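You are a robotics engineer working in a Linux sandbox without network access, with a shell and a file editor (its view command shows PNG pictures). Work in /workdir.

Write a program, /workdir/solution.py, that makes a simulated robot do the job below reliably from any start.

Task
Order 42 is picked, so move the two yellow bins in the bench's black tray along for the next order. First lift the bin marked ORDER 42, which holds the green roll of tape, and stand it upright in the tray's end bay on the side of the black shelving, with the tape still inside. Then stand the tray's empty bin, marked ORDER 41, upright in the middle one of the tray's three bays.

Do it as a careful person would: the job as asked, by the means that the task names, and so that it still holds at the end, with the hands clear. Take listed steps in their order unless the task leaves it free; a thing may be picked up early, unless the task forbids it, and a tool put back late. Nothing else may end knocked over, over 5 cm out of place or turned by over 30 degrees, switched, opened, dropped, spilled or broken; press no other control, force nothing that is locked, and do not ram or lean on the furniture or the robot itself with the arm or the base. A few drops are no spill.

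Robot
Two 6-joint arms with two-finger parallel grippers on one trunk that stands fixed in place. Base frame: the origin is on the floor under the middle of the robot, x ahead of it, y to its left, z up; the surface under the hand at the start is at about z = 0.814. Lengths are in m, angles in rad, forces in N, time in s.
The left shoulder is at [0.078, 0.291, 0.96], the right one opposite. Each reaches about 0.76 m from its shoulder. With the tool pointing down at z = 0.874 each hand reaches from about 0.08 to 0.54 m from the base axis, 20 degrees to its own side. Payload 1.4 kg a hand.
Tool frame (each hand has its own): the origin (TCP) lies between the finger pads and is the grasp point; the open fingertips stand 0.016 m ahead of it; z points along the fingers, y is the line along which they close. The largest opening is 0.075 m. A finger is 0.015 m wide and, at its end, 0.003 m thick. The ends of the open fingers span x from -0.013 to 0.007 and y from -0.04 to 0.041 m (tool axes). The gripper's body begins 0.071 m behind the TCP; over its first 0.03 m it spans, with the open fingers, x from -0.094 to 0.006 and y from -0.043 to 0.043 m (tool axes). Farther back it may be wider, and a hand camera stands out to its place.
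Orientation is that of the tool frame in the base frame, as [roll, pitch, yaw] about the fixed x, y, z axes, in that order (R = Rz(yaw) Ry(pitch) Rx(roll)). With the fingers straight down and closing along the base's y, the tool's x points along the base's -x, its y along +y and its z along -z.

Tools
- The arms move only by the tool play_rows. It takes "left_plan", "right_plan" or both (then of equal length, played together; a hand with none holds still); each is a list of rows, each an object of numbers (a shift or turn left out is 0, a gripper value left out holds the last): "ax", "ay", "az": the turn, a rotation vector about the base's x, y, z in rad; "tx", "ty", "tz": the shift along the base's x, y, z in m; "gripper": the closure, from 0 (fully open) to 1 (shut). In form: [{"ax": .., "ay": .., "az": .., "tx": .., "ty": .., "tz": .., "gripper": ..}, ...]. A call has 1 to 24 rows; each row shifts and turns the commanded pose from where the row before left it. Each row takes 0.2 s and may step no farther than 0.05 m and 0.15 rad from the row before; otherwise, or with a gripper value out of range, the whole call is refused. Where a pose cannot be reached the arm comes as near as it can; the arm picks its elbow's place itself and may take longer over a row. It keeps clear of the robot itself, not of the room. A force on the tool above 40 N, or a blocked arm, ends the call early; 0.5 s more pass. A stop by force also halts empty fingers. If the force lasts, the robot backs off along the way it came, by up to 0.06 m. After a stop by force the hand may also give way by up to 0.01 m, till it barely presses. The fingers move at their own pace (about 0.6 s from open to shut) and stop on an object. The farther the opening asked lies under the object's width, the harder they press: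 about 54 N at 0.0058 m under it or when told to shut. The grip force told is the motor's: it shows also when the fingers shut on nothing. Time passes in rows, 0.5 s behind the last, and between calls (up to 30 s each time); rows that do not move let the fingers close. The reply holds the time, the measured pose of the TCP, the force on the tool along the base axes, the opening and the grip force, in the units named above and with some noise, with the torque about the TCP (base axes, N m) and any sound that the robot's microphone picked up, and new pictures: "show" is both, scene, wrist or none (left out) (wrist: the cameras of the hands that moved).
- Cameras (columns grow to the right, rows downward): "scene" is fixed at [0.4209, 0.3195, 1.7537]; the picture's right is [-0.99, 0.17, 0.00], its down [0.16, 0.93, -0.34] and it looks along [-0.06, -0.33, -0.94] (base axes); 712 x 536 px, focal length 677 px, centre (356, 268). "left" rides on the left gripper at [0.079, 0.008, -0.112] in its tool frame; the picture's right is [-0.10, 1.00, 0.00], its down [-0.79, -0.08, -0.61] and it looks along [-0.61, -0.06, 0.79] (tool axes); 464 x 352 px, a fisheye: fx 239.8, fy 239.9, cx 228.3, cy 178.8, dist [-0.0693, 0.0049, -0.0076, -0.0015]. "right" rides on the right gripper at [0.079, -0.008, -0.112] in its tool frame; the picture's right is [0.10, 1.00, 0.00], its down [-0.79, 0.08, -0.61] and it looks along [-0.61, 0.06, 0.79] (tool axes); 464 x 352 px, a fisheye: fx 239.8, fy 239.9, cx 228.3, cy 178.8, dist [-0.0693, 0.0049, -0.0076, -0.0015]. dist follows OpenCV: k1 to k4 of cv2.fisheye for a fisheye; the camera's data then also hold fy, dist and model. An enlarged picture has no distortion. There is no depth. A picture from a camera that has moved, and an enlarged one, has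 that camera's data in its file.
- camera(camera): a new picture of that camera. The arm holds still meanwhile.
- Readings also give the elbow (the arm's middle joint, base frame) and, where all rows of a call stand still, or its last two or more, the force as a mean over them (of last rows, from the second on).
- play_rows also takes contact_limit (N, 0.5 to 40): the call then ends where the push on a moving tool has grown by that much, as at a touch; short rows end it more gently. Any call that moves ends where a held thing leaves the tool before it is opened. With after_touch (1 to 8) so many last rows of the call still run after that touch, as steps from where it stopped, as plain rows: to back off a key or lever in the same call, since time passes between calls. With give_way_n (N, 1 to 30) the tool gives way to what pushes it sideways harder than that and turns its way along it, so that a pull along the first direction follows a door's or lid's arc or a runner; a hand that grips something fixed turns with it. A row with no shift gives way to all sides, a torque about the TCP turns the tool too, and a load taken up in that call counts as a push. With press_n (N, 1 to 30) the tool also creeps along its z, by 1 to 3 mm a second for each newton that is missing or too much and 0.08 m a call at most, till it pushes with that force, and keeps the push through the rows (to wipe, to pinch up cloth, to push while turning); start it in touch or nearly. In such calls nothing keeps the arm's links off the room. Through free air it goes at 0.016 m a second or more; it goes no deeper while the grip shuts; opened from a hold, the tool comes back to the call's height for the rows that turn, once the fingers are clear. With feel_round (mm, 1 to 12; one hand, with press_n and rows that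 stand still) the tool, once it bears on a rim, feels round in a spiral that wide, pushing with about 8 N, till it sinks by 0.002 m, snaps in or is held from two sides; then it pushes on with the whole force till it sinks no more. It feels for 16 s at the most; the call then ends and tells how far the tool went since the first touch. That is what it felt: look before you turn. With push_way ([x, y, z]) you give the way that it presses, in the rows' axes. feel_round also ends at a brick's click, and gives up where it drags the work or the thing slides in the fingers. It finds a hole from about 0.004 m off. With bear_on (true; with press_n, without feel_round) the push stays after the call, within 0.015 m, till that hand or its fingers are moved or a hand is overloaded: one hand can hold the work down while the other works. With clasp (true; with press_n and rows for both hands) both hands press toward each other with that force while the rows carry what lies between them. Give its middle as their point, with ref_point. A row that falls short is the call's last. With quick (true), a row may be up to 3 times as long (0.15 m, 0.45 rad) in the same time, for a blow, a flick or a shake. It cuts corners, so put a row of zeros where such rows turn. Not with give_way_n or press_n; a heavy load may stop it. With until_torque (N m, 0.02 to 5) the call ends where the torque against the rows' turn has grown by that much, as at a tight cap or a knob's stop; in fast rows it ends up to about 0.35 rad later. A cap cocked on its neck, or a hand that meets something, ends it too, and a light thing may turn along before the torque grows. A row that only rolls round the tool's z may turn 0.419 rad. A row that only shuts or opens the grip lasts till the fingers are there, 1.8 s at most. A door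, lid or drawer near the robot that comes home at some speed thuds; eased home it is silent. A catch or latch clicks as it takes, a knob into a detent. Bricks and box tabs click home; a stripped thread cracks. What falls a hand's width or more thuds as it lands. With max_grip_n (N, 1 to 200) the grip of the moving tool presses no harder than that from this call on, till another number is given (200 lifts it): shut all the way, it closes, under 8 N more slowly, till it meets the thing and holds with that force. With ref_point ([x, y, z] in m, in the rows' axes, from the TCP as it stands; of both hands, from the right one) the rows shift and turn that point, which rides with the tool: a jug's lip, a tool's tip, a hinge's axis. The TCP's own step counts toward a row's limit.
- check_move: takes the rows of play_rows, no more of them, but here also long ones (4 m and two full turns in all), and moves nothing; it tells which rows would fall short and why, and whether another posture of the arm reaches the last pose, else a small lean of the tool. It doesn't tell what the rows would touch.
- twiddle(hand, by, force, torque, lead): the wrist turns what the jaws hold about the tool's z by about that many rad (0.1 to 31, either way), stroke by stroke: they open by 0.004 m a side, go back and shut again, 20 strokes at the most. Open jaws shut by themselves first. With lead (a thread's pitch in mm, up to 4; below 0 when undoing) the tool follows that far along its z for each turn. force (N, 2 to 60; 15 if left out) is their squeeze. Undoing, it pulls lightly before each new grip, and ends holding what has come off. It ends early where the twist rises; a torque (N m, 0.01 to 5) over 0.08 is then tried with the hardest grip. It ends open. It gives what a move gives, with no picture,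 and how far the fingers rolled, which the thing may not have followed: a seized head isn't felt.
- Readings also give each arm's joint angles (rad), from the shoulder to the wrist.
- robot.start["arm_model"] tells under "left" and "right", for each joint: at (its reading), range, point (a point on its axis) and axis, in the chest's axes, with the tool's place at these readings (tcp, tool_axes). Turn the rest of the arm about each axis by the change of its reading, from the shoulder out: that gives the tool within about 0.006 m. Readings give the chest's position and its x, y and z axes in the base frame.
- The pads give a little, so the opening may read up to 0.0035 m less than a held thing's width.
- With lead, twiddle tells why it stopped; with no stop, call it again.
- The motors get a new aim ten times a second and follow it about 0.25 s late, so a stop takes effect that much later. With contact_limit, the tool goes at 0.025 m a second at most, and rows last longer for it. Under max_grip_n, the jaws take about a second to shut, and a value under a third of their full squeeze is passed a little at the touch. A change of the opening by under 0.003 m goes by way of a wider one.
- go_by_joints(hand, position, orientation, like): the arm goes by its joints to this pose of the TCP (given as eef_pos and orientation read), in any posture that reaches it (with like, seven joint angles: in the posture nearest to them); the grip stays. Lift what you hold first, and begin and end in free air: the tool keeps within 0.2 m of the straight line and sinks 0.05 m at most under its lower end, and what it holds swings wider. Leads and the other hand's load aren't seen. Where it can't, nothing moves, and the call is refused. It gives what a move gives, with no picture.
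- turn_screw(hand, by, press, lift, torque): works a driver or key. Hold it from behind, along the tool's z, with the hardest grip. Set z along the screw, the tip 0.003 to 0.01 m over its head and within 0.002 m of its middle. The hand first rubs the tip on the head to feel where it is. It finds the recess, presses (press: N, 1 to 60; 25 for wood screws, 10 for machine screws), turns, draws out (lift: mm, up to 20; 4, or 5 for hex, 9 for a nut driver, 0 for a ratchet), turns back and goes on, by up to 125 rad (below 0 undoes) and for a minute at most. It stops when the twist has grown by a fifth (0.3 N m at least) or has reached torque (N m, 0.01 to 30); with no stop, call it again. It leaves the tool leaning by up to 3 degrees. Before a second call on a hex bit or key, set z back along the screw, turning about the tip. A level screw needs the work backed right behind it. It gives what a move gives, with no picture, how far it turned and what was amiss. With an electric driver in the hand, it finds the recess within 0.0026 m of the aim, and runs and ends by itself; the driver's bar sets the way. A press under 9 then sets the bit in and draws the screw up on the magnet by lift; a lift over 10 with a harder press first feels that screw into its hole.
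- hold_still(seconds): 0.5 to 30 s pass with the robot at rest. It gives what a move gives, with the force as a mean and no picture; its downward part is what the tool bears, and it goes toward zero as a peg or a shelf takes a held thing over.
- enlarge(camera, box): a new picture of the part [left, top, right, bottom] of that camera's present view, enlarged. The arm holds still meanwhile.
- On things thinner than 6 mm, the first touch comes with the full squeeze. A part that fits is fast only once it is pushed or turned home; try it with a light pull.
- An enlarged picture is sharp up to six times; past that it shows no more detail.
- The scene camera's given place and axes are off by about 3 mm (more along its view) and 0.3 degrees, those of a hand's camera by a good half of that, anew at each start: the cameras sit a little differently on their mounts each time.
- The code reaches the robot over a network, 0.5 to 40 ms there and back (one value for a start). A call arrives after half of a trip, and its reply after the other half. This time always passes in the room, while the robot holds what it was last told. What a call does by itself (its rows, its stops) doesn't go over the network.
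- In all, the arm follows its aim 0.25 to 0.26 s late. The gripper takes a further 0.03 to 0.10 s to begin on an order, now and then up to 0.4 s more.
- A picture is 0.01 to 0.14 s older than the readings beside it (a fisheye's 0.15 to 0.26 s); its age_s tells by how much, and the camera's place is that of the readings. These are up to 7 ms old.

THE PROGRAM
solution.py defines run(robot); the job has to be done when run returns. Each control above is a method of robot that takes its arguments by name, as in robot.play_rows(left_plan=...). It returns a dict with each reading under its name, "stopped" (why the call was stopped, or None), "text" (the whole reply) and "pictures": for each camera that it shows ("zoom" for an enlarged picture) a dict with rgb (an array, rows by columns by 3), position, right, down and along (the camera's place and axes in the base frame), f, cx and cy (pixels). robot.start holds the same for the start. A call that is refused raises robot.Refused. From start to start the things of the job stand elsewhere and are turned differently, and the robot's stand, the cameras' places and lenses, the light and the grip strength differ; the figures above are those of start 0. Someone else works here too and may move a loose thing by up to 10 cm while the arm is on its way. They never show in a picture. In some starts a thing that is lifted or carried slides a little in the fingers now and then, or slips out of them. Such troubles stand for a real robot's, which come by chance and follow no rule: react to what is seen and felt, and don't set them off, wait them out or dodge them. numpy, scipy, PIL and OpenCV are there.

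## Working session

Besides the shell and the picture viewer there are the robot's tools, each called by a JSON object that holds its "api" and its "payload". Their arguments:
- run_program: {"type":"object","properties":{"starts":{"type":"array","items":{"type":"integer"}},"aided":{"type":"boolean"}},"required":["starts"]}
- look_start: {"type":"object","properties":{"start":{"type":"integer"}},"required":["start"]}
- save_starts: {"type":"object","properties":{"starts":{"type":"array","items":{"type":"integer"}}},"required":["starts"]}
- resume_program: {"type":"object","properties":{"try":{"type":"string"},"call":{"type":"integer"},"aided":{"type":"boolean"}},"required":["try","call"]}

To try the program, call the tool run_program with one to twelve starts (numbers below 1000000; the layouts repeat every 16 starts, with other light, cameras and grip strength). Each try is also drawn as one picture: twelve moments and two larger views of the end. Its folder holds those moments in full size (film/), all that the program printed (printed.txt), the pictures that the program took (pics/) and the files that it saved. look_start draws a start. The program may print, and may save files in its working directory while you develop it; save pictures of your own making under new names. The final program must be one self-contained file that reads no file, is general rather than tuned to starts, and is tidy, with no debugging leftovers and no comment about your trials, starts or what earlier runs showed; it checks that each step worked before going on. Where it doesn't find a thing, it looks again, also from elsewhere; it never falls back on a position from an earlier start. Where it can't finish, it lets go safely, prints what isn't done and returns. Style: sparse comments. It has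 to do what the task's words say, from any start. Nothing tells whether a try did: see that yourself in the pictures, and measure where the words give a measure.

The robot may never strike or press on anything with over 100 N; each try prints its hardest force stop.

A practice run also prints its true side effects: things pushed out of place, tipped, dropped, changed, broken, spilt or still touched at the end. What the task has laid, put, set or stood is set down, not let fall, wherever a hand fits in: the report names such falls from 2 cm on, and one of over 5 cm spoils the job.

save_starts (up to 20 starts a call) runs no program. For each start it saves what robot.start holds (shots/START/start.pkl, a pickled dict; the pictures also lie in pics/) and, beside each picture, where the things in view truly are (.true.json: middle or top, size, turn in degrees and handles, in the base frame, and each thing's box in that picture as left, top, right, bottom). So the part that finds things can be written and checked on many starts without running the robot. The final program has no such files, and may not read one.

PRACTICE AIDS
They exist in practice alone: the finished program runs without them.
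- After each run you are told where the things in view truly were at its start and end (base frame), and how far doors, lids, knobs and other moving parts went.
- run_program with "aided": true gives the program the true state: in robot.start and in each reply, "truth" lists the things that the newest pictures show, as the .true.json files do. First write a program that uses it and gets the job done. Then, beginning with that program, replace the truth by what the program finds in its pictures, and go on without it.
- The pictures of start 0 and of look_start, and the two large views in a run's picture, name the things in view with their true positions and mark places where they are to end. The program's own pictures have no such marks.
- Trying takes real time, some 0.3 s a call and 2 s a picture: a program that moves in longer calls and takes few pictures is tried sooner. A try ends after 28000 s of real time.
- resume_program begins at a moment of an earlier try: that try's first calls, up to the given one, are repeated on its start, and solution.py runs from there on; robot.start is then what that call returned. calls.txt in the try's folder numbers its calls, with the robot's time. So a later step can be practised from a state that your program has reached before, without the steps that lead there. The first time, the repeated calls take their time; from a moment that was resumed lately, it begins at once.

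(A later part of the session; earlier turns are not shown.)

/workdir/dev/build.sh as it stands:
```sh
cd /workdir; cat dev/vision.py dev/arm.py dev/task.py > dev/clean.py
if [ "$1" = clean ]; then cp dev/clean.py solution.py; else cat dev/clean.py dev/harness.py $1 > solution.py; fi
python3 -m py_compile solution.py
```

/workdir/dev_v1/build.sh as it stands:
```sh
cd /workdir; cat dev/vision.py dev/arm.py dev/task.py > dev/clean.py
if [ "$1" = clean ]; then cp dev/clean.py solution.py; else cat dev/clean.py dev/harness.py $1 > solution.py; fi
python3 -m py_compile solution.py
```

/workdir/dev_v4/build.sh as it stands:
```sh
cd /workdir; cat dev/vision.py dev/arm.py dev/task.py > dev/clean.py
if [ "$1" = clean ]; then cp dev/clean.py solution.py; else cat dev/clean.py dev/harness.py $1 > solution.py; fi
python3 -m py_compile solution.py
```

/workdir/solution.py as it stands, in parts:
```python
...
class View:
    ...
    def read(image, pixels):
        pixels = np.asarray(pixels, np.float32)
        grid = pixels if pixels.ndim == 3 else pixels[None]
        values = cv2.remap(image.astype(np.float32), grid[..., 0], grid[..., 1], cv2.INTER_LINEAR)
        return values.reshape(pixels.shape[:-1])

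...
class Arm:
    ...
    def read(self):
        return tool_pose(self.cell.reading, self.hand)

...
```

{"api": "run_program", "payload": {"starts": [5604,5612,5613,5614,5615,5616,5617,5618,5619,5620,5621,5622], "aided": true}}

```text
start 5604: the program ran to its end; ended at 157 s after 140 calls; force stops 0; side effects: none; picture: runs/032_start5604/film.png
truly, at the start (base frame, m): parts bin middle [0.487, 0.066, 0.877], turned -89.0 degrees; right tray bay top [0.483, -0.106, 0.814], turned -90.0 degrees; parts bin middle [0.489, 0.233, 0.877], turned -90.0 degrees; middle tray bay top [0.483, 0.062, 0.814], turned -90.0 degrees; insulating tape middle [0.473, 0.066, 0.827], turned -90.0 degrees
truly, at the end (base frame, m): parts bin middle [0.48, -0.106, 0.877], turned -90.0 degrees; right tray bay top [0.483, -0.106, 0.814], turned -90.0 degrees; parts bin middle [0.478, 0.064, 0.877], turned -90.0 degrees; middle tray bay top [0.483, 0.062, 0.814], turned -90.0 degrees; parts bin middle [0.17, -0.633, 1.061], turned -179.0 degrees; insulating tape middle [0.468, -0.077, 0.827], turned -90.0 degrees
truly, parts that move: clamp lever turns from 0 (shut) to 75 (open) degrees: 0 at the start, 0 to 0 on the way, 0 at the end
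DROP ORDER 42 leg 2 share 0.54 gap 11.9
track! #39 t=41 est [488 -16 891] y-0.5 t0.5 f12 TRUE d[ 4  3 -1] y0 t0 f14 err[5 8 -3 | -0.1 -2.3 4.4] lag[-3 -1 -5 | -0.1 1.6 0.3] gap11.2 L0.72 1.00
Looking again: ORDER 42 has slid to the fingertips.
sight! #88 t=98 est [493 236 878] y0.3 t0.0 f0 TRUE d[50 15  1] y1 t0 f0 err[0 0 0 | 0.0 0.0 0.0] lag[5 -0 1 | -0.1 -0.4 -0.1] gap74.9 0.70 0.35 0.95
take!  #88 t=98 est [493 236 878] y0.3 t0.0 f0 TRUE d[50 15  1] y1 t0 f0 err[0 0 0 | 0.0 0.0 0.0] lag[5 -0 1 | -0.1 -0.4 -0.1] gap74.9 0.70 0.35 0.95
Looking again: ORDER 41 is not where it stood.
DROP ORDER 41 leg 4 share 0.32 gap 11.4
track! #129 t=142 est [488  74 923] y-0.2 t1.7 f42 TRUE d[ 9  0 39] y1 t6 f0 err[8 0 4 | 1.7 -2.9 -1.9] lag[-1 -6 -11 | -0.4 1.5 -0.0] gap11.3 L0.20
Looking again: ORDER 41 cannot be made out in the fingers.
Done: ORDER 42 stands in the end bay with its tape, and ORDER 41 in the middle bay.

start 5612: the program ran to its end; ended at 178 s after 167 calls; force stops 0; side effects: none; picture: runs/032_start5612/film.png
truly, at the start (base frame, m): parts bin middle [0.512, -0.034, 0.877], turned -89.0 degrees; right tray bay top [0.483, -0.206, 0.814], turned -90.0 degrees; parts bin middle [0.514, 0.133, 0.877], turned -90.0 degrees; middle tray bay top [0.483, -0.038, 0.814], turned -90.0 degrees; insulating tape middle [0.499, -0.034, 0.827], turned -90.0 degrees
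truly, at the end (base frame, m): parts bin middle [0.484, -0.205, 0.877], turned -90.0 degrees; right tray bay top [0.483, -0.206, 0.814], turned -90.0 degrees; parts bin middle [0.485, -0.041, 0.877], turned -90.0 degrees; middle tray bay top [0.483, -0.038, 0.814], turned -90.0 degrees; insulating tape middle [0.471, -0.209, 0.827], turned -91.0 degrees
truly, parts that move: clamp lever turns from 0 (shut) to 75 (open) degrees: 0 at the start, 0 to 0 on the way, 0 at the end; tablet holder slides from 0 (shut) to 60 (open) mm: -0 at the start, -0 to -0 on the way, -0 at the end
DROP ORDER 42 leg 3 share 0.20 gap 10.9
track! #38 t=39 est [ 481 -145  891] y0.6 t5.6 f7 TRUE d[-4 -1  1] y0 t6 f6 err[-4 1 -1 | 0.8 1.5 0.1] lag[-11 -17 -12 | -4.6 2.7 0.2] gap10.9 L0.64 1.00
Looking again: ORDER 42 has slid to the fingertips.
DROP ORDER 41 leg 3 share 0.70 gap 12.3
track! #118 t=123 est [478  13 890] y0.6 t7.5 f3 TRUE d[-5  3  2] y1 t8 f0 err[-9 -8 8 | 0.5 -3.6 2.1] lag[-1 -5 -2 | -1.0 0.3 -0.0] gap12.3 L0.61 1.00
Looking again: ORDER 41 has slid to the fingertips.
Done: ORDER 42 stands in the end bay with its tape, and ORDER 41 in the middle bay.

start 5613: the program ran to its end; ended at 140 s after 131 calls; force stops 0; side effects: none; picture: runs/032_start5613/film.png
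truly, at the start (base frame, m): parts bin middle [0.572, 0.066, 0.877], turned -89.0 degrees; right tray bay top [0.533, -0.106, 0.814], turned -90.0 degrees; parts bin middle [0.573, 0.233, 0.877], turned -90.0 degrees; middle tray bay top [0.533, 0.063, 0.814], turned -90.0 degrees; insulating tape middle [0.559, 0.066, 0.827], turned -90.0 degrees
truly, at the end (base frame, m): parts bin middle [0.537, -0.103, 0.877], turned -90.0 degrees; right tray bay top [0.533, -0.106, 0.814], turned -90.0 degrees; parts bin middle [0.536, 0.068, 0.877], turned -89.0 degrees; middle tray bay top [0.533, 0.063, 0.814], turned -90.0 degrees; parts bin middle [0.22, -0.633, 1.061], turned -179.0 degrees; insulating tape middle [0.523, -0.104, 0.827], turned -90.0 degrees
truly, parts that move: clamp lever turns from 0 (shut) to 75 (open) degrees: 0 at the start, 0 to 0 on the way, 0 at the end
DROP ORDER 42 leg 1 share 0.35 gap 0.0
track! #29 t=35 est [538  25 907] y-0.2 t0.4 f28 TRUE d[ -7 -28  30] y0 t0 f0 err[-9 0 -3 | 1.1 0.5 -2.2] lag[1 2 8 | 0.7 -0.9 0.1] gap0.0
Looking again: ORDER 42 slipped out of the fingers.
sight! #79 t=88 est [565 234 877] y0.2 t0.0 f-0 TRUE d[53 13  0] y1 t0 f0 err[0 0 0 | 0.0 0.0 0.0] lag[-0 -1 -2 | -0.2 0.6 -0.5] gap75.0 0.72 0.31 0.40
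take!  #79 t=88 est [565 234 877] y0.2 t0.0 f-0 TRUE d[53 13  0] y1 t0 f0 err[0 0 0 | 0.0 0.0 0.0] lag[-0 -1 -2 | -0.2 0.6 -0.5] gap75.0 0.72 0.31 0.40
Looking again: ORDER 41 is not where it stood.
DROP ORDER 41 leg 4 share 0.30 gap 12.1
track! #122 t=130 est [523  71 884] y0.5 t5.3 f-0 TRUE d[-10   2  -1] y1 t6 f-1 err[-7 1 -0 | 1.8 0.1 -1.2] lag[5 -5 5 | -1.3 -1.2 -0.0] gap12.0 L0.62 1.00
Looking again: ORDER 41 has slid to the fingertips.
Done: ORDER 42 stands in the end bay with its tape, and ORDER 41 in the middle bay.

start 5614: the program ran to its end; ended at 127 s after 120 calls; force stops 0; side effects: none; picture: runs/032_start5614/film.png
truly, at the start (base frame, m): parts bin middle [0.454, 0.016, 0.877], turned -89.0 degrees; right tray bay top [0.433, -0.156, 0.814], turned -90.0 degrees; parts bin middle [0.455, 0.183, 0.877], turned -90.0 degrees; middle tray bay top [0.433, 0.012, 0.814], turned -90.0 degrees; insulating tape middle [0.44, 0.016, 0.827], turned -90.0 degrees
truly, at the end (base frame, m): parts bin middle [0.437, -0.155, 0.877], turned -90.0 degrees; right tray bay top [0.433, -0.156, 0.814], turned -90.0 degrees; parts bin middle [0.427, 0.015, 0.877], turned -90.0 degrees; middle tray bay top [0.433, 0.012, 0.814], turned -90.0 degrees; insulating tape middle [0.422, -0.183, 0.827], turned -91.0 degrees
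truly, parts that move: clamp lever turns from 0 (shut) to 75 (open) degrees: 0 at the start, 0 to 0 on the way, 0 at the end; tablet holder slides from 0 (shut) to 60 (open) mm: -0 at the start, -0 to -0 on the way, -0 at the end
DROP ORDER 42 leg 3 share 0.22 gap 2.5
track! #36 t=39 est [ 443 -108  914] y0.2 t1.4 f33 TRUE d[ 10 -13  25] y0 t9 f2 err[4 -1 -8 | -1.0 2.7 -1.2] lag[-12 -11 -9 | -3.5 3.0 0.2] gap2.9
Looking again: ORDER 42 slipped out of the fingers.
DROP ORDER 41 leg 4 share 0.34 gap 12.2
track! #111 t=118 est [432  19 884] y0.3 t2.7 f3 TRUE d[4 4 2] y0 t3 f0 err[1 7 1 | 0.8 0.0 -1.4] lag[0 -6 2 | -0.8 0.1 -0.3] gap11.4 L0.67 0.99
Looking again: ORDER 41 has slid to the fingertips.
Done: ORDER 42 stands in the end bay with its tape, and ORDER 41 in the middle bay.

start 5615: the program ran to its end; ended at 205 s after 190 calls; force stops 0; side effects: none; picture: runs/032_start5615/film.png
truly, at the start (base frame, m): parts bin middle [0.529, -0.034, 0.877], turned -89.0 degrees; right tray bay top [0.483, -0.206, 0.814], turned -90.0 degrees; parts bin middle [0.531, 0.133, 0.877], turned -90.0 degrees; middle tray bay top [0.483, -0.038, 0.814], turned -90.0 degrees; insulating tape middle [0.516, -0.034, 0.827], turned -90.0 degrees
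truly, at the end (base frame, m): parts bin middle [0.482, -0.207, 0.877], turned -90.0 degrees; right tray bay top [0.483, -0.206, 0.814], turned -90.0 degrees; parts bin middle [0.471, -0.031, 0.877], turned -90.0 degrees; middle tray bay top [0.483, -0.038, 0.814], turned -90.0 degrees; insulating tape middle [0.462, -0.18, 0.827], turned -90.0 degrees
truly, parts that move: clamp lever turns from 0 (shut) to 75 (open) degrees: 0 at the start, 0 to 0 on the way, 0 at the end; tablet holder slides from 0 (shut) to 60 (open) mm: -0 at the start, -0 to -0 on the way, -0 at the end
track! #25 t=27 est [502 -78 914] y0.0 t0.7 f35 TRUE d[ 4  7 25] y0 t10 f-1 err[3 -2 -2 | -0.4 1.5 -0.9] lag[5 1 7 | 0.3 -1.0 0.1] gap12.4 L0.39
Looking again: ORDER 42 cannot be made out in the fingers.
DROP ORDER 42 leg 4 share 0.40 gap 11.7
track! #67 t=75 est [ 486 -164  895] y0.6 t2.4 f14 TRUE d[ 4 -2  5] y0 t2 f10 err[3 1 -3 | 1.0 1.8 -0.9] lag[-2 -4 7 | -0.7 -0.8 0.3] gap11.6 L0.80 0.99
Looking again: ORDER 42 has slid to the fingertips.
track! #105 t=114 est [ 484 -214  887] y-0.5 t5.3 f3 TRUE d[ 2 -1  2] y-1 t7 f-1 err[-1 -1 1 | -1.0 1.6 -1.8] lag[5 2 5 | 0.3 -1.0 0.2] gap12.3 L0.69 0.99
Looking again: ORDER 42 has slid to the fingertips.
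DROP ORDER 41 leg 4 share 0.35 gap 11.4
track! #181 t=194 est [485 -21 889] y-0.1 t6.3 f4 TRUE d[7 0 5] y0 t6 f0 err[-2 -3 7 | -0.7 -2.1 -0.2] lag[-6 -16 -18 | -1.7 2.6 -0.1] gap11.1 L0.65 1.00
Looking again: ORDER 41 has slid to the fingertips.
Done: ORDER 42 stands in the end bay with its tape, and ORDER 41 in the middle bay.

start 5616: the program ran to its end; ended at 169 s after 161 calls; force stops 0; side effects: none; picture: runs/032_start5616/film.png
truly, at the start (base frame, m): parts bin middle [0.449, 0.066, 0.877], turned -89.0 degrees; right tray bay top [0.433, -0.106, 0.814], turned -90.0 degrees; parts bin middle [0.451, 0.233, 0.877], turned -90.0 degrees; middle tray bay top [0.433, 0.063, 0.814], turned -90.0 degrees; insulating tape middle [0.436, 0.066, 0.827], turned -90.0 degrees
truly, at the end (base frame, m): parts bin middle [0.427, -0.106, 0.877], turned -91.0 degrees; right tray bay top [0.433, -0.106, 0.814], turned -90.0 degrees; parts bin middle [0.432, 0.064, 0.877], turned -90.0 degrees; middle tray bay top [0.433, 0.063, 0.814], turned -90.0 degrees; insulating tape middle [0.417, -0.086, 0.827], turned -99.0 degrees
truly, parts that move: clamp lever turns from 0 (shut) to 75 (open) degrees: 0 at the start, 0 to 0 on the way, 0 at the end; tablet holder slides from 0 (shut) to 60 (open) mm: -0 at the start, -0 to -0 on the way, -0 at the end
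DROP ORDER 42 leg 4 share 0.16 gap 0.0
track! #43 t=45 est [ 436 -100  912] y0.2 t0.5 f33 TRUE d[ -1 -30  26] y-1 t8 f-1 err[5 8 3 | -0.6 -1.6 3.7] lag[0 -0 -5 | -0.0 0.7 -0.1] gap0.0
Looking again: ORDER 42 slipped out of the fingers.
DROP ORDER 41 leg 1 share 0.71 gap 0.0
track! #110 t=117 est [441 193 911] y0.2 t0.4 f33 TRUE d[-2 -9 25] y2 t7 f-1 err[1 2 0 | -0.4 -0.1 0.1] lag[-1 0 -4 | 0.3 0.8 0.1] gap0.0
Looking again: ORDER 41 slipped out of the fingers.
Done: ORDER 42 stands in the end bay with its tape, and ORDER 41 in the middle bay.

start 5617: the program ran to its end; ended at 131 s after 118 calls; force stops 0; side effects: none; picture: runs/032_start5617/film.png
truly, at the start (base frame, m): parts bin middle [0.525, 0.016, 0.877], turned -89.0 degrees; right tray bay top [0.483, -0.156, 0.814], turned -90.0 degrees; parts bin middle [0.526, 0.183, 0.877], turned -90.0 degrees; middle tray bay top [0.483, 0.012, 0.814], turned -90.0 degrees; insulating tape middle [0.511, 0.016, 0.827], turned -90.0 degrees
truly, at the end (base frame, m): parts bin middle [0.485, -0.158, 0.877], turned -90.0 degrees; right tray bay top [0.483, -0.156, 0.814], turned -90.0 degrees; parts bin middle [0.487, 0.01, 0.877], turned -90.0 degrees; middle tray bay top [0.483, 0.012, 0.814], turned -90.0 degrees; insulating tape middle [0.472, -0.156, 0.827], turned -91.0 degrees; parts bin middle [0.17, -0.683, 1.061], turned -179.0 degrees
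truly, parts that move: clamp lever turns from 0 (shut) to 75 (open) degrees: 0 at the start, 0 to 0 on the way, 0 at the end; tablet holder slides from 0 (shut) to 60 (open) mm: -0 at the start, -0 to -0 on the way, -0 at the end
DROP ORDER 42 leg 4 share 0.80 gap 11.1
track! #37 t=37 est [ 486 -155  883] y0.6 t0.4 f5 TRUE d[6 4 4] y0 t1 f0 err[1 6 1 | 1.6 -5.9 -0.1] lag[5 3 11 | 3.0 -5.5 0.2] gap11.0 L0.66 1.00
Looking again: ORDER 42 has slid to the fingertips.
DROP ORDER 41 leg 2 share 0.70 gap 2.6
track! #75 t=80 est [505 105 926] y0.8 t2.6 f43 TRUE d[12 11 34] y0 t5 f9 err[4 5 1 | -2.9 0.4 0.1] lag[-8 -10 -17 | -0.5 2.5 -0.6] gap2.6
Looking again: ORDER 41 slipped out of the fingers.
Done: ORDER 42 stands in the end bay with its tape, and ORDER 41 in the middle bay.

start 5618: the program ran to its end; ended at 170 s after 157 calls; force stops 0; side effects: none; picture: runs/032_start5618/film.png
truly, at the start (base frame, m): parts bin middle [0.398, 0.066, 0.877], turned -89.0 degrees; right tray bay top [0.433, -0.106, 0.814], turned -90.0 degrees; parts bin middle [0.399, 0.233, 0.877], turned -90.0 degrees; middle tray bay top [0.433, 0.063, 0.814], turned -90.0 degrees; insulating tape middle [0.385, 0.066, 0.827], turned -90.0 degrees
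truly, at the end (base frame, m): parts bin middle [0.434, -0.107, 0.877], turned -89.0 degrees; right tray bay top [0.433, -0.106, 0.814], turned -90.0 degrees; parts bin middle [0.435, 0.06, 0.877], turned -90.0 degrees; middle tray bay top [0.433, 0.063, 0.814], turned -90.0 degrees; insulating tape middle [0.421, -0.101, 0.827], turned -90.0 degrees; parts bin middle [0.12, -0.633, 1.061], turned -179.0 degrees
truly, parts that move: clamp lever turns from 0 (shut) to 75 (open) degrees: 0 at the start, 0 to 0 on the way, 0 at the end
DROP ORDER 42 leg 2 share 0.61 gap 11.3
track! #35 t=37 est [417 -13 894] y0.5 t2.3 f14 TRUE d[3 1 2] y0 t3 f11 err[-6 6 0 | 1.6 -1.4 -0.4] lag[2 -6 -15 | -2.2 1.0 0.3] gap11.2 L0.70 0.93
Looking again: ORDER 42 has slid to the fingertips.
DROP ORDER 41 leg 1 share 0.87 gap 11.2
track! #106 t=115 est [446 191 894] y0.3 t3.5 f12 TRUE d[0 2 5] y1 t3 f8 err[-2 3 6 | 0.0 -2.0 -1.8] lag[-2 -5 -13 | -0.4 1.3 -0.0] gap11.1 L0.83 0.97
Looking again: ORDER 41 has slid to the fingertips.
Done: ORDER 42 stands in the end bay with its tape, and ORDER 41 in the middle bay.

start 5619: the program ran to its end; ended at 179 s after 167 calls; force stops 0; side effects: none; picture: runs/032_start5619/film.png
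truly, at the start (base frame, m): parts bin middle [0.508, 0.016, 0.877], turned -89.0 degrees; right tray bay top [0.483, -0.156, 0.814], turned -90.0 degrees; parts bin middle [0.493, 0.189, 0.877], turned -88.0 degrees; middle tray bay top [0.483, 0.012, 0.814], turned -90.0 degrees; insulating tape middle [0.494, 0.016, 0.827], turned -90.0 degrees
truly, at the end (base frame, m): parts bin middle [0.488, -0.157, 0.877], turned -90.0 degrees; right tray bay top [0.483, -0.156, 0.814], turned -90.0 degrees; parts bin middle [0.485, 0.007, 0.877], turned -90.0 degrees; middle tray bay top [0.483, 0.012, 0.814], turned -90.0 degrees; insulating tape middle [0.475, -0.129, 0.827], turned -90.0 degrees; parts bin middle [0.17, -0.683, 1.061], turned -179.0 degrees
truly, parts that move: clamp lever turns from 0 (shut) to 75 (open) degrees: 0 at the start, 0 to 0 on the way, 0 at the end; tablet holder slides from 0 (shut) to 60 (open) mm: -0 at the start, -0 to -0 on the way, -0 at the end
DROP ORDER 42 leg 2 share 0.35 gap 2.5
track! #33 t=37 est [493 -70 924] y-0.4 t2.8 f40 TRUE d[  2 -20  28] y1 t9 f8 err[-3 -4 1 | 2.4 0.4 0.4] lag[-5 -7 -14 | -2.4 2.2 0.4] gap2.4
Looking again: ORDER 42 slipped out of the fingers.
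sight! #79 t=87 est [490 186 878] y1.9 t0.0 f0 TRUE d[-40  12   1] y2 t0 f0 err[0 0 0 | 0.0 0.0 0.0] lag[5 1 -1 | -0.2 -0.3 0.4] gap74.8 0.96
take!  #79 t=87 est [490 186 878] y1.9 t0.0 f0 TRUE d[-40  12   1] y2 t0 f0 err[0 0 0 | 0.0 0.0 0.0] lag[5 1 -1 | -0.2 -0.3 0.4] gap74.8 0.96
Looking again: ORDER 41 is not where the hand expected it.
DROP ORDER 41 leg 3 share 0.60 gap 11.9
track! #115 t=123 est [485  57 889] y0.6 t7.0 f3 TRUE d[-1 -3  1] y1 t8 f0 err[-2 -6 -0 | 1.0 -1.3 -4.0] lag[3 -5 4 | -1.3 -1.1 0.3] gap11.9 L0.63 0.98
Looking again: ORDER 41 has slid to the fingertips.
Done: ORDER 42 stands in the end bay with its tape, and ORDER 41 in the middle bay.

start 5620: the program ran to its end; ended at 211 s after 196 calls; force stops 0; side effects: none; picture: runs/032_start5620/film.png
truly, at the start (base frame, m): parts bin middle [0.487, 0.066, 0.877], turned -89.0 degrees; right tray bay top [0.483, -0.106, 0.814], turned -90.0 degrees; parts bin middle [0.489, 0.233, 0.877], turned -90.0 degrees; middle tray bay top [0.483, 0.062, 0.814], turned -90.0 degrees; insulating tape middle [0.473, 0.066, 0.827], turned -90.0 degrees
truly, at the end (base frame, m): parts bin middle [0.487, -0.108, 0.877], turned -90.0 degrees; right tray bay top [0.483, -0.106, 0.814], turned -90.0 degrees; parts bin middle [0.486, 0.059, 0.877], turned -90.0 degrees; middle tray bay top [0.483, 0.062, 0.814], turned -90.0 degrees; parts bin middle [0.17, -0.633, 1.061], turned -179.0 degrees; insulating tape middle [0.475, -0.1, 0.827], turned -89.0 degrees
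truly, parts that move: clamp lever turns from 0 (shut) to 75 (open) degrees: 0 at the start, 0 to 0 on the way, 0 at the end; tablet holder slides from 0 (shut) to 60 (open) mm: -0 at the start, -0 to -0 on the way, -0 at the end
DROP ORDER 42 leg 2 share 0.61 gap 0.0
track! #34 t=38 est [481 -18 910] y-0.0 t0.1 f32 TRUE d[ -6 -18  21] y1 t10 f-1 err[-2 6 2 | 0.5 -1.1 4.3] lag[3 -2 5 | -0.0 -0.8 0.0] gap0.0
Looking again: ORDER 42 slipped out of the fingers.
sight! #81 t=89 est [487 234 878] y0.3 t0.0 f0 TRUE d[-32  -1   1] y1 t0 f0 err[0 0 0 | 0.0 0.0 0.0] lag[2 1 -1 | -0.1 -0.2 -0.1] gap75.2 1.00
take!  #81 t=89 est [487 234 878] y0.3 t0.0 f0 TRUE d[-32  -1   1] y1 t0 f0 err[0 0 0 | 0.0 0.0 0.0] lag[2 1 -1 | -0.1 -0.2 -0.1] gap75.2 1.00
Looking again: ORDER 41 is not where the hand expected it.
track! #107 t=116 est [505 238 916] y0.3 t1.6 f35 TRUE d[  1 -14  24] y1 t14 f-1 err[1 -0 4 | 1.6 -2.6 -2.0] lag[-8 -2 -11 | 0.1 2.9 -0.5] gap12.1 L0.39
Looking again: ORDER 41 cannot be made out in the fingers.
DROP ORDER 41 leg 2 share 0.23 gap 10.9
track! #145 t=159 est [488 218 880] y-0.4 t0.7 f1 TRUE d[-1  0  2] y0 t0 f0 err[-1 0 6 | 2.4 -3.1 -1.6] lag[-13 -11 -16 | -1.6 4.2 -0.9] gap10.8 L0.76 0.92
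Looking again: ORDER 41 has slid to the fingertips.
Done: ORDER 42 stands in the end bay with its tape, and ORDER 41 in the middle bay.

start 5621: the program ran to its end; ended at 160 s after 147 calls; force stops 0; side effects: none; picture: runs/032_start5621/film.png
truly, at the start (base frame, m): parts bin middle [0.56, -0.034, 0.877], turned -89.0 degrees; right tray bay top [0.533, -0.206, 0.814], turned -90.0 degrees; parts bin middle [0.561, 0.133, 0.877], turned -90.0 degrees; middle tray bay top [0.533, -0.037, 0.814], turned -90.0 degrees; tare key middle [0.372, 0.65, 0.869], slid to -0.0 (shut 0.0, open 0.002); scale power key middle [0.372, 0.69, 0.869], slid to -0.0 (shut 0.0, open 0.002); insulating tape middle [0.547, -0.034, 0.827], turned -90.0 degrees; parts scale middle [0.475, 0.765, 0.863], turned -90.0 degrees
truly, at the end (base frame, m): parts bin middle [0.531, -0.207, 0.877], turned -89.0 degrees; right tray bay top [0.533, -0.206, 0.814], turned -90.0 degrees; parts bin middle [0.534, -0.043, 0.877], turned -90.0 degrees; middle tray bay top [0.533, -0.037, 0.814], turned -90.0 degrees; insulating tape middle [0.516, -0.22, 0.827], turned -89.0 degrees; parts bin middle [0.22, -0.733, 1.061], turned -179.0 degrees
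truly, parts that move: tare key slides from 0 (shut) to 2 (open) mm: -0 at the start, -0 to -0 on the way, -0 at the end; scale power key slides from 0 (shut) to 2 (open) mm: -0 at the start, -0 to -0 on the way, -0 at the end; clamp lever turns from 0 (shut) to 75 (open) degrees: 0 at the start, 0 to 0 on the way, 0 at the end; tablet holder slides from 0 (shut) to 60 (open) mm: -0 at the start, -0 to -0 on the way, -0 at the end
DROP ORDER 42 leg 3 share 0.79 gap 0.0
track! #35 t=38 est [ 537 -169  910] y-0.1 t0.5 f32 TRUE d[  5 -15  22] y1 t9 f-1 err[-2 -5 -9 | -0.5 -1.0 -2.4] lag[1 -1 -6 | -0.3 0.8 -0.1] gap0.0
Looking again: ORDER 42 slipped out of the fingers.
DROP ORDER 41 leg 2 share 0.41 gap 11.3
track! #103 t=110 est [538  45 894] y-0.7 t1.2 f15 TRUE d[ 2 -4  2] y0 t1 f13 err[2 -5 5 | 0.7 -1.9 -1.8] lag[-2 -8 -14 | -0.3 1.8 -0.3] gap11.3 L0.73 1.00
Looking again: ORDER 41 has slid to the fingertips.
Done: ORDER 42 stands in the end bay with its tape, and ORDER 41 in the middle bay.

start 5622: the program ran to its end; ended at 132 s after 128 calls; force stops 0; side effects: none; picture: runs/032_start5622/film.png
truly, at the start (base frame, m): parts bin middle [0.526, 0.066, 0.877], turned -89.0 degrees; right tray bay top [0.483, -0.106, 0.814], turned -90.0 degrees; parts bin middle [0.527, 0.233, 0.877], turned -90.0 degrees; middle tray bay top [0.483, 0.062, 0.814], turned -90.0 degrees; insulating tape middle [0.512, 0.066, 0.827], turned -90.0 degrees
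truly, at the end (base frame, m): parts bin middle [0.487, -0.101, 0.877], turned -90.0 degrees; right tray bay top [0.483, -0.106, 0.814], turned -90.0 degrees; parts bin middle [0.486, 0.062, 0.877], turned -90.0 degrees; middle tray bay top [0.483, 0.062, 0.814], turned -90.0 degrees; parts bin middle [0.17, -0.633, 1.061], turned -179.0 degrees; insulating tape middle [0.473, -0.095, 0.827], turned -93.0 degrees
truly, parts that move: clamp lever turns from 0 (shut) to 75 (open) degrees: 0 at the start, 0 to 0 on the way, 0 at the end; tablet holder slides from 0 (shut) to 60 (open) mm: -0 at the start, -0 to -0 on the way, -0 at the end
DROP ORDER 42 leg 1 share 0.69 gap 10.9
DROP ORDER 41 leg 3 share 0.11 gap 11.7
track! #83 t=85 est [485 114 890] y-0.3 t2.9 f9 TRUE d[-3  3  0] y0 t3 f8 err[-4 4 2 | 1.9 -0.9 -2.2] lag[-0 -6 -8 | -0.4 0.8 0.1] gap10.9 L0.73 0.99
Looking again: ORDER 41 has slid to the fingertips.
Done: ORDER 42 stands in the end bay with its tape, and ORDER 41 in the middle bay.
```

```bash
cd /workdir; sh dev/build.sh clean; cp solution.py dev/clean_v7.py; awk 'length>118' solution.py; wc -l solution.py; grep -n "open(\|pickle\|truth\|print(" solution.py; python3 - <<'EOF'
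import ast,re
s=open('/workdir/solution.py').read(); t=ast.parse(s)
names=set()
for n in ast.walk(t):
    if isinstance(n,(ast.FunctionDef,ast.ClassDef)): names.add(n.name)
    if isinstance(n,ast.Name) and isinstance(n.ctx,ast.Store): names.add(n.id)
    if isinstance(n,ast.Attribute) and isinstance(n.ctx,ast.Store): names.add(n.attr)
print([n for n in names if len(re.findall(r'\b'+n+r'\b',s))<2])
EOF
```

```text
893 solution.py
885:                print(f"Looking again: {setback}.")
887:        print(f"Giving up: {trouble}.")
889:        print(f"Not done: {name} is not seen to stand in its new bay.")
891:        print(f"Not done: the tape is not seen in {FULL}.")
893:        print(f"Done: {FULL} stands in the end bay with its tape, and {EMPTY} in the middle bay.")
[]
```

{"api": "run_program", "payload": {"starts": [6400,6401,6402,6403,6404,6405,6406,6407,6408,6409,6410,6411]}}

```text
start 6400: the program ran to its end; ended at 88 s after 85 calls; force stops 0; side effects: none; picture: runs/033_start6400/film.png
truly, at the start (base frame, m): parts bin middle [0.45, 0.066, 0.877], turned -89.0 degrees; right tray bay top [0.433, -0.106, 0.814], turned -90.0 degrees; parts bin middle [0.452, 0.233, 0.877], turned -90.0 degrees; middle tray bay top [0.433, 0.062, 0.814], turned -90.0 degrees; insulating tape middle [0.436, 0.066, 0.827], turned -90.0 degrees
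truly, at the end (base frame, m): parts bin middle [0.435, -0.109, 0.877], turned -90.0 degrees; right tray bay top [0.433, -0.106, 0.814], turned -90.0 degrees; parts bin middle [0.434, 0.059, 0.877], turned -90.0 degrees; middle tray bay top [0.433, 0.062, 0.814], turned -90.0 degrees; insulating tape middle [0.422, -0.109, 0.827], turned -91.0 degrees
truly, parts that move: clamp lever turns from 0 (shut) to 75 (open) degrees: 0 at the start, 0 to 0 on the way, 0 at the end
Done: ORDER 42 stands in the end bay with its tape, and ORDER 41 in the middle bay.

start 6401: the program ran to its end; ended at 92 s after 83 calls; force stops 0; side effects: none; picture: runs/033_start6401/film.png
truly, at the start (base frame, m): parts bin middle [0.524, 0.016, 0.877], turned -89.0 degrees; right tray bay top [0.483, -0.156, 0.814], turned -90.0 degrees; parts bin middle [0.525, 0.183, 0.877], turned -90.0 degrees; middle tray bay top [0.483, 0.013, 0.814], turned -90.0 degrees; insulating tape middle [0.511, 0.016, 0.827], turned -90.0 degrees
truly, at the end (base frame, m): parts bin middle [0.487, -0.161, 0.877], turned -90.0 degrees; right tray bay top [0.483, -0.156, 0.814], turned -90.0 degrees; parts bin middle [0.484, 0.011, 0.877], turned -90.0 degrees; middle tray bay top [0.483, 0.013, 0.814], turned -90.0 degrees; insulating tape middle [0.474, -0.16, 0.827], turned -91.0 degrees; parts bin middle [0.17, -0.683, 1.061], turned -179.0 degrees
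truly, parts that move: clamp lever turns from 0 (shut) to 75 (open) degrees: 0 at the start, 0 to 0 on the way, 0 at the end; tablet holder slides from 0 (shut) to 60 (open) mm: -0 at the start, -0 to -0 on the way, -0 at the end
Done: ORDER 42 stands in the end bay with its tape, and ORDER 41 in the middle bay.

start 6402: the program ran to its end; ended at 97 s after 93 calls; force stops 0; side effects: none; picture: runs/033_start6402/film.png
truly, at the start (base frame, m): parts bin middle [0.398, 0.066, 0.877], turned -89.0 degrees; right tray bay top [0.433, -0.106, 0.814], turned -90.0 degrees; parts bin middle [0.399, 0.233, 0.877], turned -90.0 degrees; middle tray bay top [0.433, 0.063, 0.814], turned -90.0 degrees; insulating tape middle [0.385, 0.066, 0.827], turned -90.0 degrees
truly, at the end (base frame, m): parts bin middle [0.437, -0.108, 0.877], turned -90.0 degrees; right tray bay top [0.433, -0.106, 0.814], turned -90.0 degrees; parts bin middle [0.436, 0.061, 0.877], turned -90.0 degrees; middle tray bay top [0.433, 0.063, 0.814], turned -90.0 degrees; insulating tape middle [0.423, -0.109, 0.827], turned -91.0 degrees; parts bin middle [0.12, -0.633, 1.061], turned -179.0 degrees
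truly, parts that move: clamp lever turns from 0 (shut) to 75 (open) degrees: 0 at the start, 0 to 0 on the way, 0 at the end; tablet holder slides from 0 (shut) to 60 (open) mm: -0 at the start, -0 to -0 on the way, -0 at the end
Done: ORDER 42 stands in the end bay with its tape, and ORDER 41 in the middle bay.

start 6403: the program ran to its end; ended at 106 s after 98 calls; force stops 0; side effects: none; picture: runs/033_start6403/film.png
truly, at the start (base frame, m): parts bin middle [0.507, 0.016, 0.877], turned -89.0 degrees; right tray bay top [0.483, -0.156, 0.814], turned -90.0 degrees; parts bin middle [0.492, 0.189, 0.877], turned -88.0 degrees; middle tray bay top [0.483, 0.013, 0.814], turned -90.0 degrees; insulating tape middle [0.494, 0.016, 0.827], turned -90.0 degrees
truly, at the end (base frame, m): parts bin middle [0.479, -0.16, 0.877], turned -90.0 degrees; right tray bay top [0.483, -0.156, 0.814], turned -90.0 degrees; parts bin middle [0.485, 0.006, 0.877], turned -90.0 degrees; middle tray bay top [0.483, 0.013, 0.814], turned -90.0 degrees; insulating tape middle [0.466, -0.161, 0.827], turned -91.0 degrees; parts bin middle [0.17, -0.683, 1.061], turned -179.0 degrees
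truly, parts that move: clamp lever turns from 0 (shut) to 75 (open) degrees: 0 at the start, 0 to 0 on the way, 0 at the end; tablet holder slides from 0 (shut) to 60 (open) mm: -0 at the start, -0 to -0 on the way, -0 at the end
Looking again: ORDER 41 is not where it stood.
Done: ORDER 42 stands in the end bay with its tape, and ORDER 41 in the middle bay.

start 6404: the program ran to its end; ended at 93 s after 97 calls; force stops 0; side effects: none; picture: runs/033_start6404/film.png
truly, at the start (base frame, m): parts bin middle [0.487, 0.066, 0.877], turned -89.0 degrees; right tray bay top [0.483, -0.106, 0.814], turned -90.0 degrees; parts bin middle [0.489, 0.233, 0.877], turned -90.0 degrees; middle tray bay top [0.483, 0.062, 0.814], turned -90.0 degrees; insulating tape middle [0.473, 0.066, 0.827], turned -90.0 degrees
truly, at the end (base frame, m): parts bin middle [0.482, -0.105, 0.877], turned -90.0 degrees; right tray bay top [0.483, -0.106, 0.814], turned -90.0 degrees; parts bin middle [0.482, 0.063, 0.877], turned -90.0 degrees; middle tray bay top [0.483, 0.062, 0.814], turned -90.0 degrees; parts bin middle [0.17, -0.633, 1.061], turned -179.0 degrees; insulating tape middle [0.468, -0.104, 0.827], turned -91.0 degrees
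truly, parts that move: clamp lever turns from 0 (shut) to 75 (open) degrees: 0 at the start, 0 to 0 on the way, 0 at the end
Looking again: ORDER 41 is not where the hand expected it.
Done: ORDER 42 stands in the end bay with its tape, and ORDER 41 in the middle bay.

start 6405: the program ran to its end; ended at 105 s after 98 calls; force stops 0; side effects: none; picture: runs/033_start6405/film.png
truly, at the start (base frame, m): parts bin middle [0.56, -0.034, 0.877], turned -89.0 degrees; right tray bay top [0.533, -0.206, 0.814], turned -90.0 degrees; parts bin middle [0.562, 0.133, 0.877], turned -90.0 degrees; middle tray bay top [0.533, -0.038, 0.814], turned -90.0 degrees; insulating tape middle [0.547, -0.034, 0.827], turned -90.0 degrees
truly, at the end (base frame, m): parts bin middle [0.531, -0.207, 0.877], turned -90.0 degrees; right tray bay top [0.533, -0.206, 0.814], turned -90.0 degrees; parts bin middle [0.535, -0.045, 0.877], turned -90.0 degrees; middle tray bay top [0.533, -0.038, 0.814], turned -90.0 degrees; insulating tape middle [0.518, -0.207, 0.827], turned -91.0 degrees; parts bin middle [0.22, -0.733, 1.061], turned -179.0 degrees
truly, parts that move: tare key slides from 0 (shut) to 2 (open) mm: -0 at the start, -0 to -0 on the way, -0 at the end; clamp lever turns from 0 (shut) to 75 (open) degrees: 0 at the start, 0 to 0 on the way, 0 at the end; tablet holder slides from 0 (shut) to 60 (open) mm: -0 at the start, -0 to -0 on the way, -0 at the end
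Looking again: ORDER 41 is not where it stood.
Done: ORDER 42 stands in the end bay with its tape, and ORDER 41 in the middle bay.

start 6406: the program ran to its end; ended at 96 s after 94 calls; force stops 0; side effects: none; picture: runs/033_start6406/film.png
truly, at the start (base frame, m): parts bin middle [0.526, 0.066, 0.877], turned -89.0 degrees; right tray bay top [0.483, -0.106, 0.814], turned -90.0 degrees; parts bin middle [0.527, 0.233, 0.877], turned -90.0 degrees; middle tray bay top [0.483, 0.062, 0.814], turned -90.0 degrees; insulating tape middle [0.512, 0.066, 0.827], turned -90.0 degrees
truly, at the end (base frame, m): parts bin middle [0.484, -0.105, 0.877], turned -90.0 degrees; right tray bay top [0.483, -0.106, 0.814], turned -90.0 degrees; parts bin middle [0.484, 0.06, 0.877], turned -90.0 degrees; middle tray bay top [0.483, 0.062, 0.814], turned -90.0 degrees; parts bin middle [0.17, -0.633, 1.061], turned -179.0 degrees; insulating tape middle [0.47, -0.105, 0.827], turned -91.0 degrees
truly, parts that move: clamp lever turns from 0 (shut) to 75 (open) degrees: 0 at the start, 0 to 0 on the way, 0 at the end; tablet holder slides from 0 (shut) to 60 (open) mm: -0 at the start, -0 to -0 on the way, -0 at the end
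Looking again: ORDER 41 is not where the hand expected it.
Done: ORDER 42 stands in the end bay with its tape, and ORDER 41 in the middle bay.

start 6407: the program ran to its end; ended at 92 s after 85 calls; force stops 0; side effects: none; picture: runs/033_start6407/film.png
truly, at the start (base frame, m): parts bin middle [0.508, -0.034, 0.877], turned -89.0 degrees; right tray bay top [0.483, -0.206, 0.814], turned -90.0 degrees; parts bin middle [0.511, 0.133, 0.877], turned -90.0 degrees; middle tray bay top [0.483, -0.038, 0.814], turned -90.0 degrees; insulating tape middle [0.495, -0.034, 0.827], turned -90.0 degrees
truly, at the end (base frame, m): parts bin middle [0.482, -0.209, 0.877], turned -90.0 degrees; right tray bay top [0.483, -0.206, 0.814], turned -90.0 degrees; parts bin middle [0.481, -0.043, 0.877], turned -90.0 degrees; middle tray bay top [0.483, -0.038, 0.814], turned -90.0 degrees; insulating tape middle [0.469, -0.208, 0.827], turned -91.0 degrees
truly, parts that move: tare key slides from 0 (shut) to 2 (open) mm: -0 at the start, -0 to -0 on the way, -0 at the end; clamp lever turns from 0 (shut) to 75 (open) degrees: 0 at the start, 0 to 0 on the way, 0 at the end; tablet holder slides from 0 (shut) to 60 (open) mm: -0 at the start, -0 to -0 on the way, -0 at the end
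Done: ORDER 42 stands in the end bay with its tape, and ORDER 41 in the middle bay.

start 6408: the program ran to its end; ended at 90 s after 87 calls; force stops 0; side effects: none; picture: runs/033_start6408/film.png
truly, at the start (base frame, m): parts bin middle [0.506, 0.016, 0.877], turned -89.0 degrees; right tray bay top [0.533, -0.156, 0.814], turned -90.0 degrees; parts bin middle [0.508, 0.183, 0.877], turned -90.0 degrees; middle tray bay top [0.533, 0.012, 0.814], turned -90.0 degrees; insulating tape middle [0.492, 0.016, 0.827], turned -90.0 degrees
truly, at the end (base frame, m): parts bin middle [0.533, -0.157, 0.877], turned -90.0 degrees; right tray bay top [0.533, -0.156, 0.814], turned -90.0 degrees; parts bin middle [0.534, 0.01, 0.877], turned -90.0 degrees; middle tray bay top [0.533, 0.012, 0.814], turned -90.0 degrees; insulating tape middle [0.519, -0.157, 0.827], turned -91.0 degrees; parts bin middle [0.22, -0.683, 1.061], turned -179.0 degrees
truly, parts that move: clamp lever turns from 0 (shut) to 75 (open) degrees: 0 at the start, 0 to 0 on the way, 0 at the end
Done: ORDER 42 stands in the end bay with its tape, and ORDER 41 in the middle bay.

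start 6409: the program ran to its end; ended at 92 s after 88 calls; force stops 0; side effects: none; picture: runs/033_start6409/film.png
truly, at the start (base frame, m): parts bin middle [0.498, 0.016, 0.877], turned -89.0 degrees; right tray bay top [0.533, -0.156, 0.814], turned -90.0 degrees; parts bin middle [0.499, 0.183, 0.877], turned -90.0 degrees; middle tray bay top [0.533, 0.012, 0.814], turned -90.0 degrees; insulating tape middle [0.484, 0.016, 0.827], turned -90.0 degrees
truly, at the end (base frame, m): parts bin middle [0.536, -0.156, 0.877], turned -90.0 degrees; right tray bay top [0.533, -0.156, 0.814], turned -90.0 degrees; parts bin middle [0.537, 0.01, 0.877], turned -90.0 degrees; middle tray bay top [0.533, 0.012, 0.814], turned -90.0 degrees; insulating tape middle [0.522, -0.147, 0.827], turned -90.0 degrees; parts bin middle [0.22, -0.683, 1.061], turned -179.0 degrees
truly, parts that move: clamp lever turns from 0 (shut) to 75 (open) degrees: 0 at the start, 0 to 0 on the way, 0 at the end; tablet holder slides from 0 (shut) to 60 (open) mm: -0 at the start, -0 to -0 on the way, -0 at the end
Done: ORDER 42 stands in the end bay with its tape, and ORDER 41 in the middle bay.

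start 6410: the program ran to its end; ended at 88 s after 85 calls; force stops 0; side effects: none; picture: runs/033_start6410/film.png
truly, at the start (base frame, m): parts bin middle [0.464, 0.066, 0.877], turned -89.0 degrees; right tray bay top [0.433, -0.106, 0.814], turned -90.0 degrees; parts bin middle [0.466, 0.233, 0.877], turned -90.0 degrees; middle tray bay top [0.433, 0.063, 0.814], turned -90.0 degrees; insulating tape middle [0.451, 0.066, 0.827], turned -90.0 degrees
truly, at the end (base frame, m): parts bin middle [0.435, -0.105, 0.877], turned -90.0 degrees; right tray bay top [0.433, -0.106, 0.814], turned -90.0 degrees; parts bin middle [0.434, 0.065, 0.877], turned -89.0 degrees; middle tray bay top [0.433, 0.063, 0.814], turned -90.0 degrees; insulating tape middle [0.421, -0.105, 0.827], turned -91.0 degrees; parts bin middle [0.12, -0.633, 1.061], turned -179.0 degrees
truly, parts that move: clamp lever turns from 0 (shut) to 75 (open) degrees: 0 at the start, 0 to 0 on the way, 0 at the end; tablet holder slides from 0 (shut) to 60 (open) mm: -0 at the start, -0 to -0 on the way, -0 at the end
Done: ORDER 42 stands in the end bay with its tape, and ORDER 41 in the middle bay.

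start 6411: the program ran to its end; ended at 135 s after 118 calls; force stops 0; side effects: none; picture: runs/033_start6411/film.png
truly, at the start (base frame, m): parts bin middle [0.536, 0.066, 0.877], turned -89.0 degrees; right tray bay top [0.533, -0.106, 0.814], turned -90.0 degrees; parts bin middle [0.537, 0.233, 0.877], turned -90.0 degrees; middle tray bay top [0.533, 0.063, 0.814], turned -90.0 degrees; insulating tape middle [0.523, 0.066, 0.827], turned -90.0 degrees
truly, at the end (base frame, m): parts bin middle [0.54, -0.101, 0.877], turned -90.0 degrees; right tray bay top [0.533, -0.106, 0.814], turned -90.0 degrees; parts bin middle [0.534, 0.063, 0.877], turned -90.0 degrees; middle tray bay top [0.533, 0.063, 0.814], turned -90.0 degrees; parts bin middle [0.22, -0.633, 1.061], turned -179.0 degrees; insulating tape middle [0.527, -0.101, 0.827], turned -91.0 degrees
truly, parts that move: clamp lever turns from 0 (shut) to 75 (open) degrees: 0 at the start, 0 to 0 on the way, 0 at the end
Looking again: ORDER 41 has slid to the fingertips.
Done: ORDER 42 stands in the end bay with its tape, and ORDER 41 in the middle bay.
```

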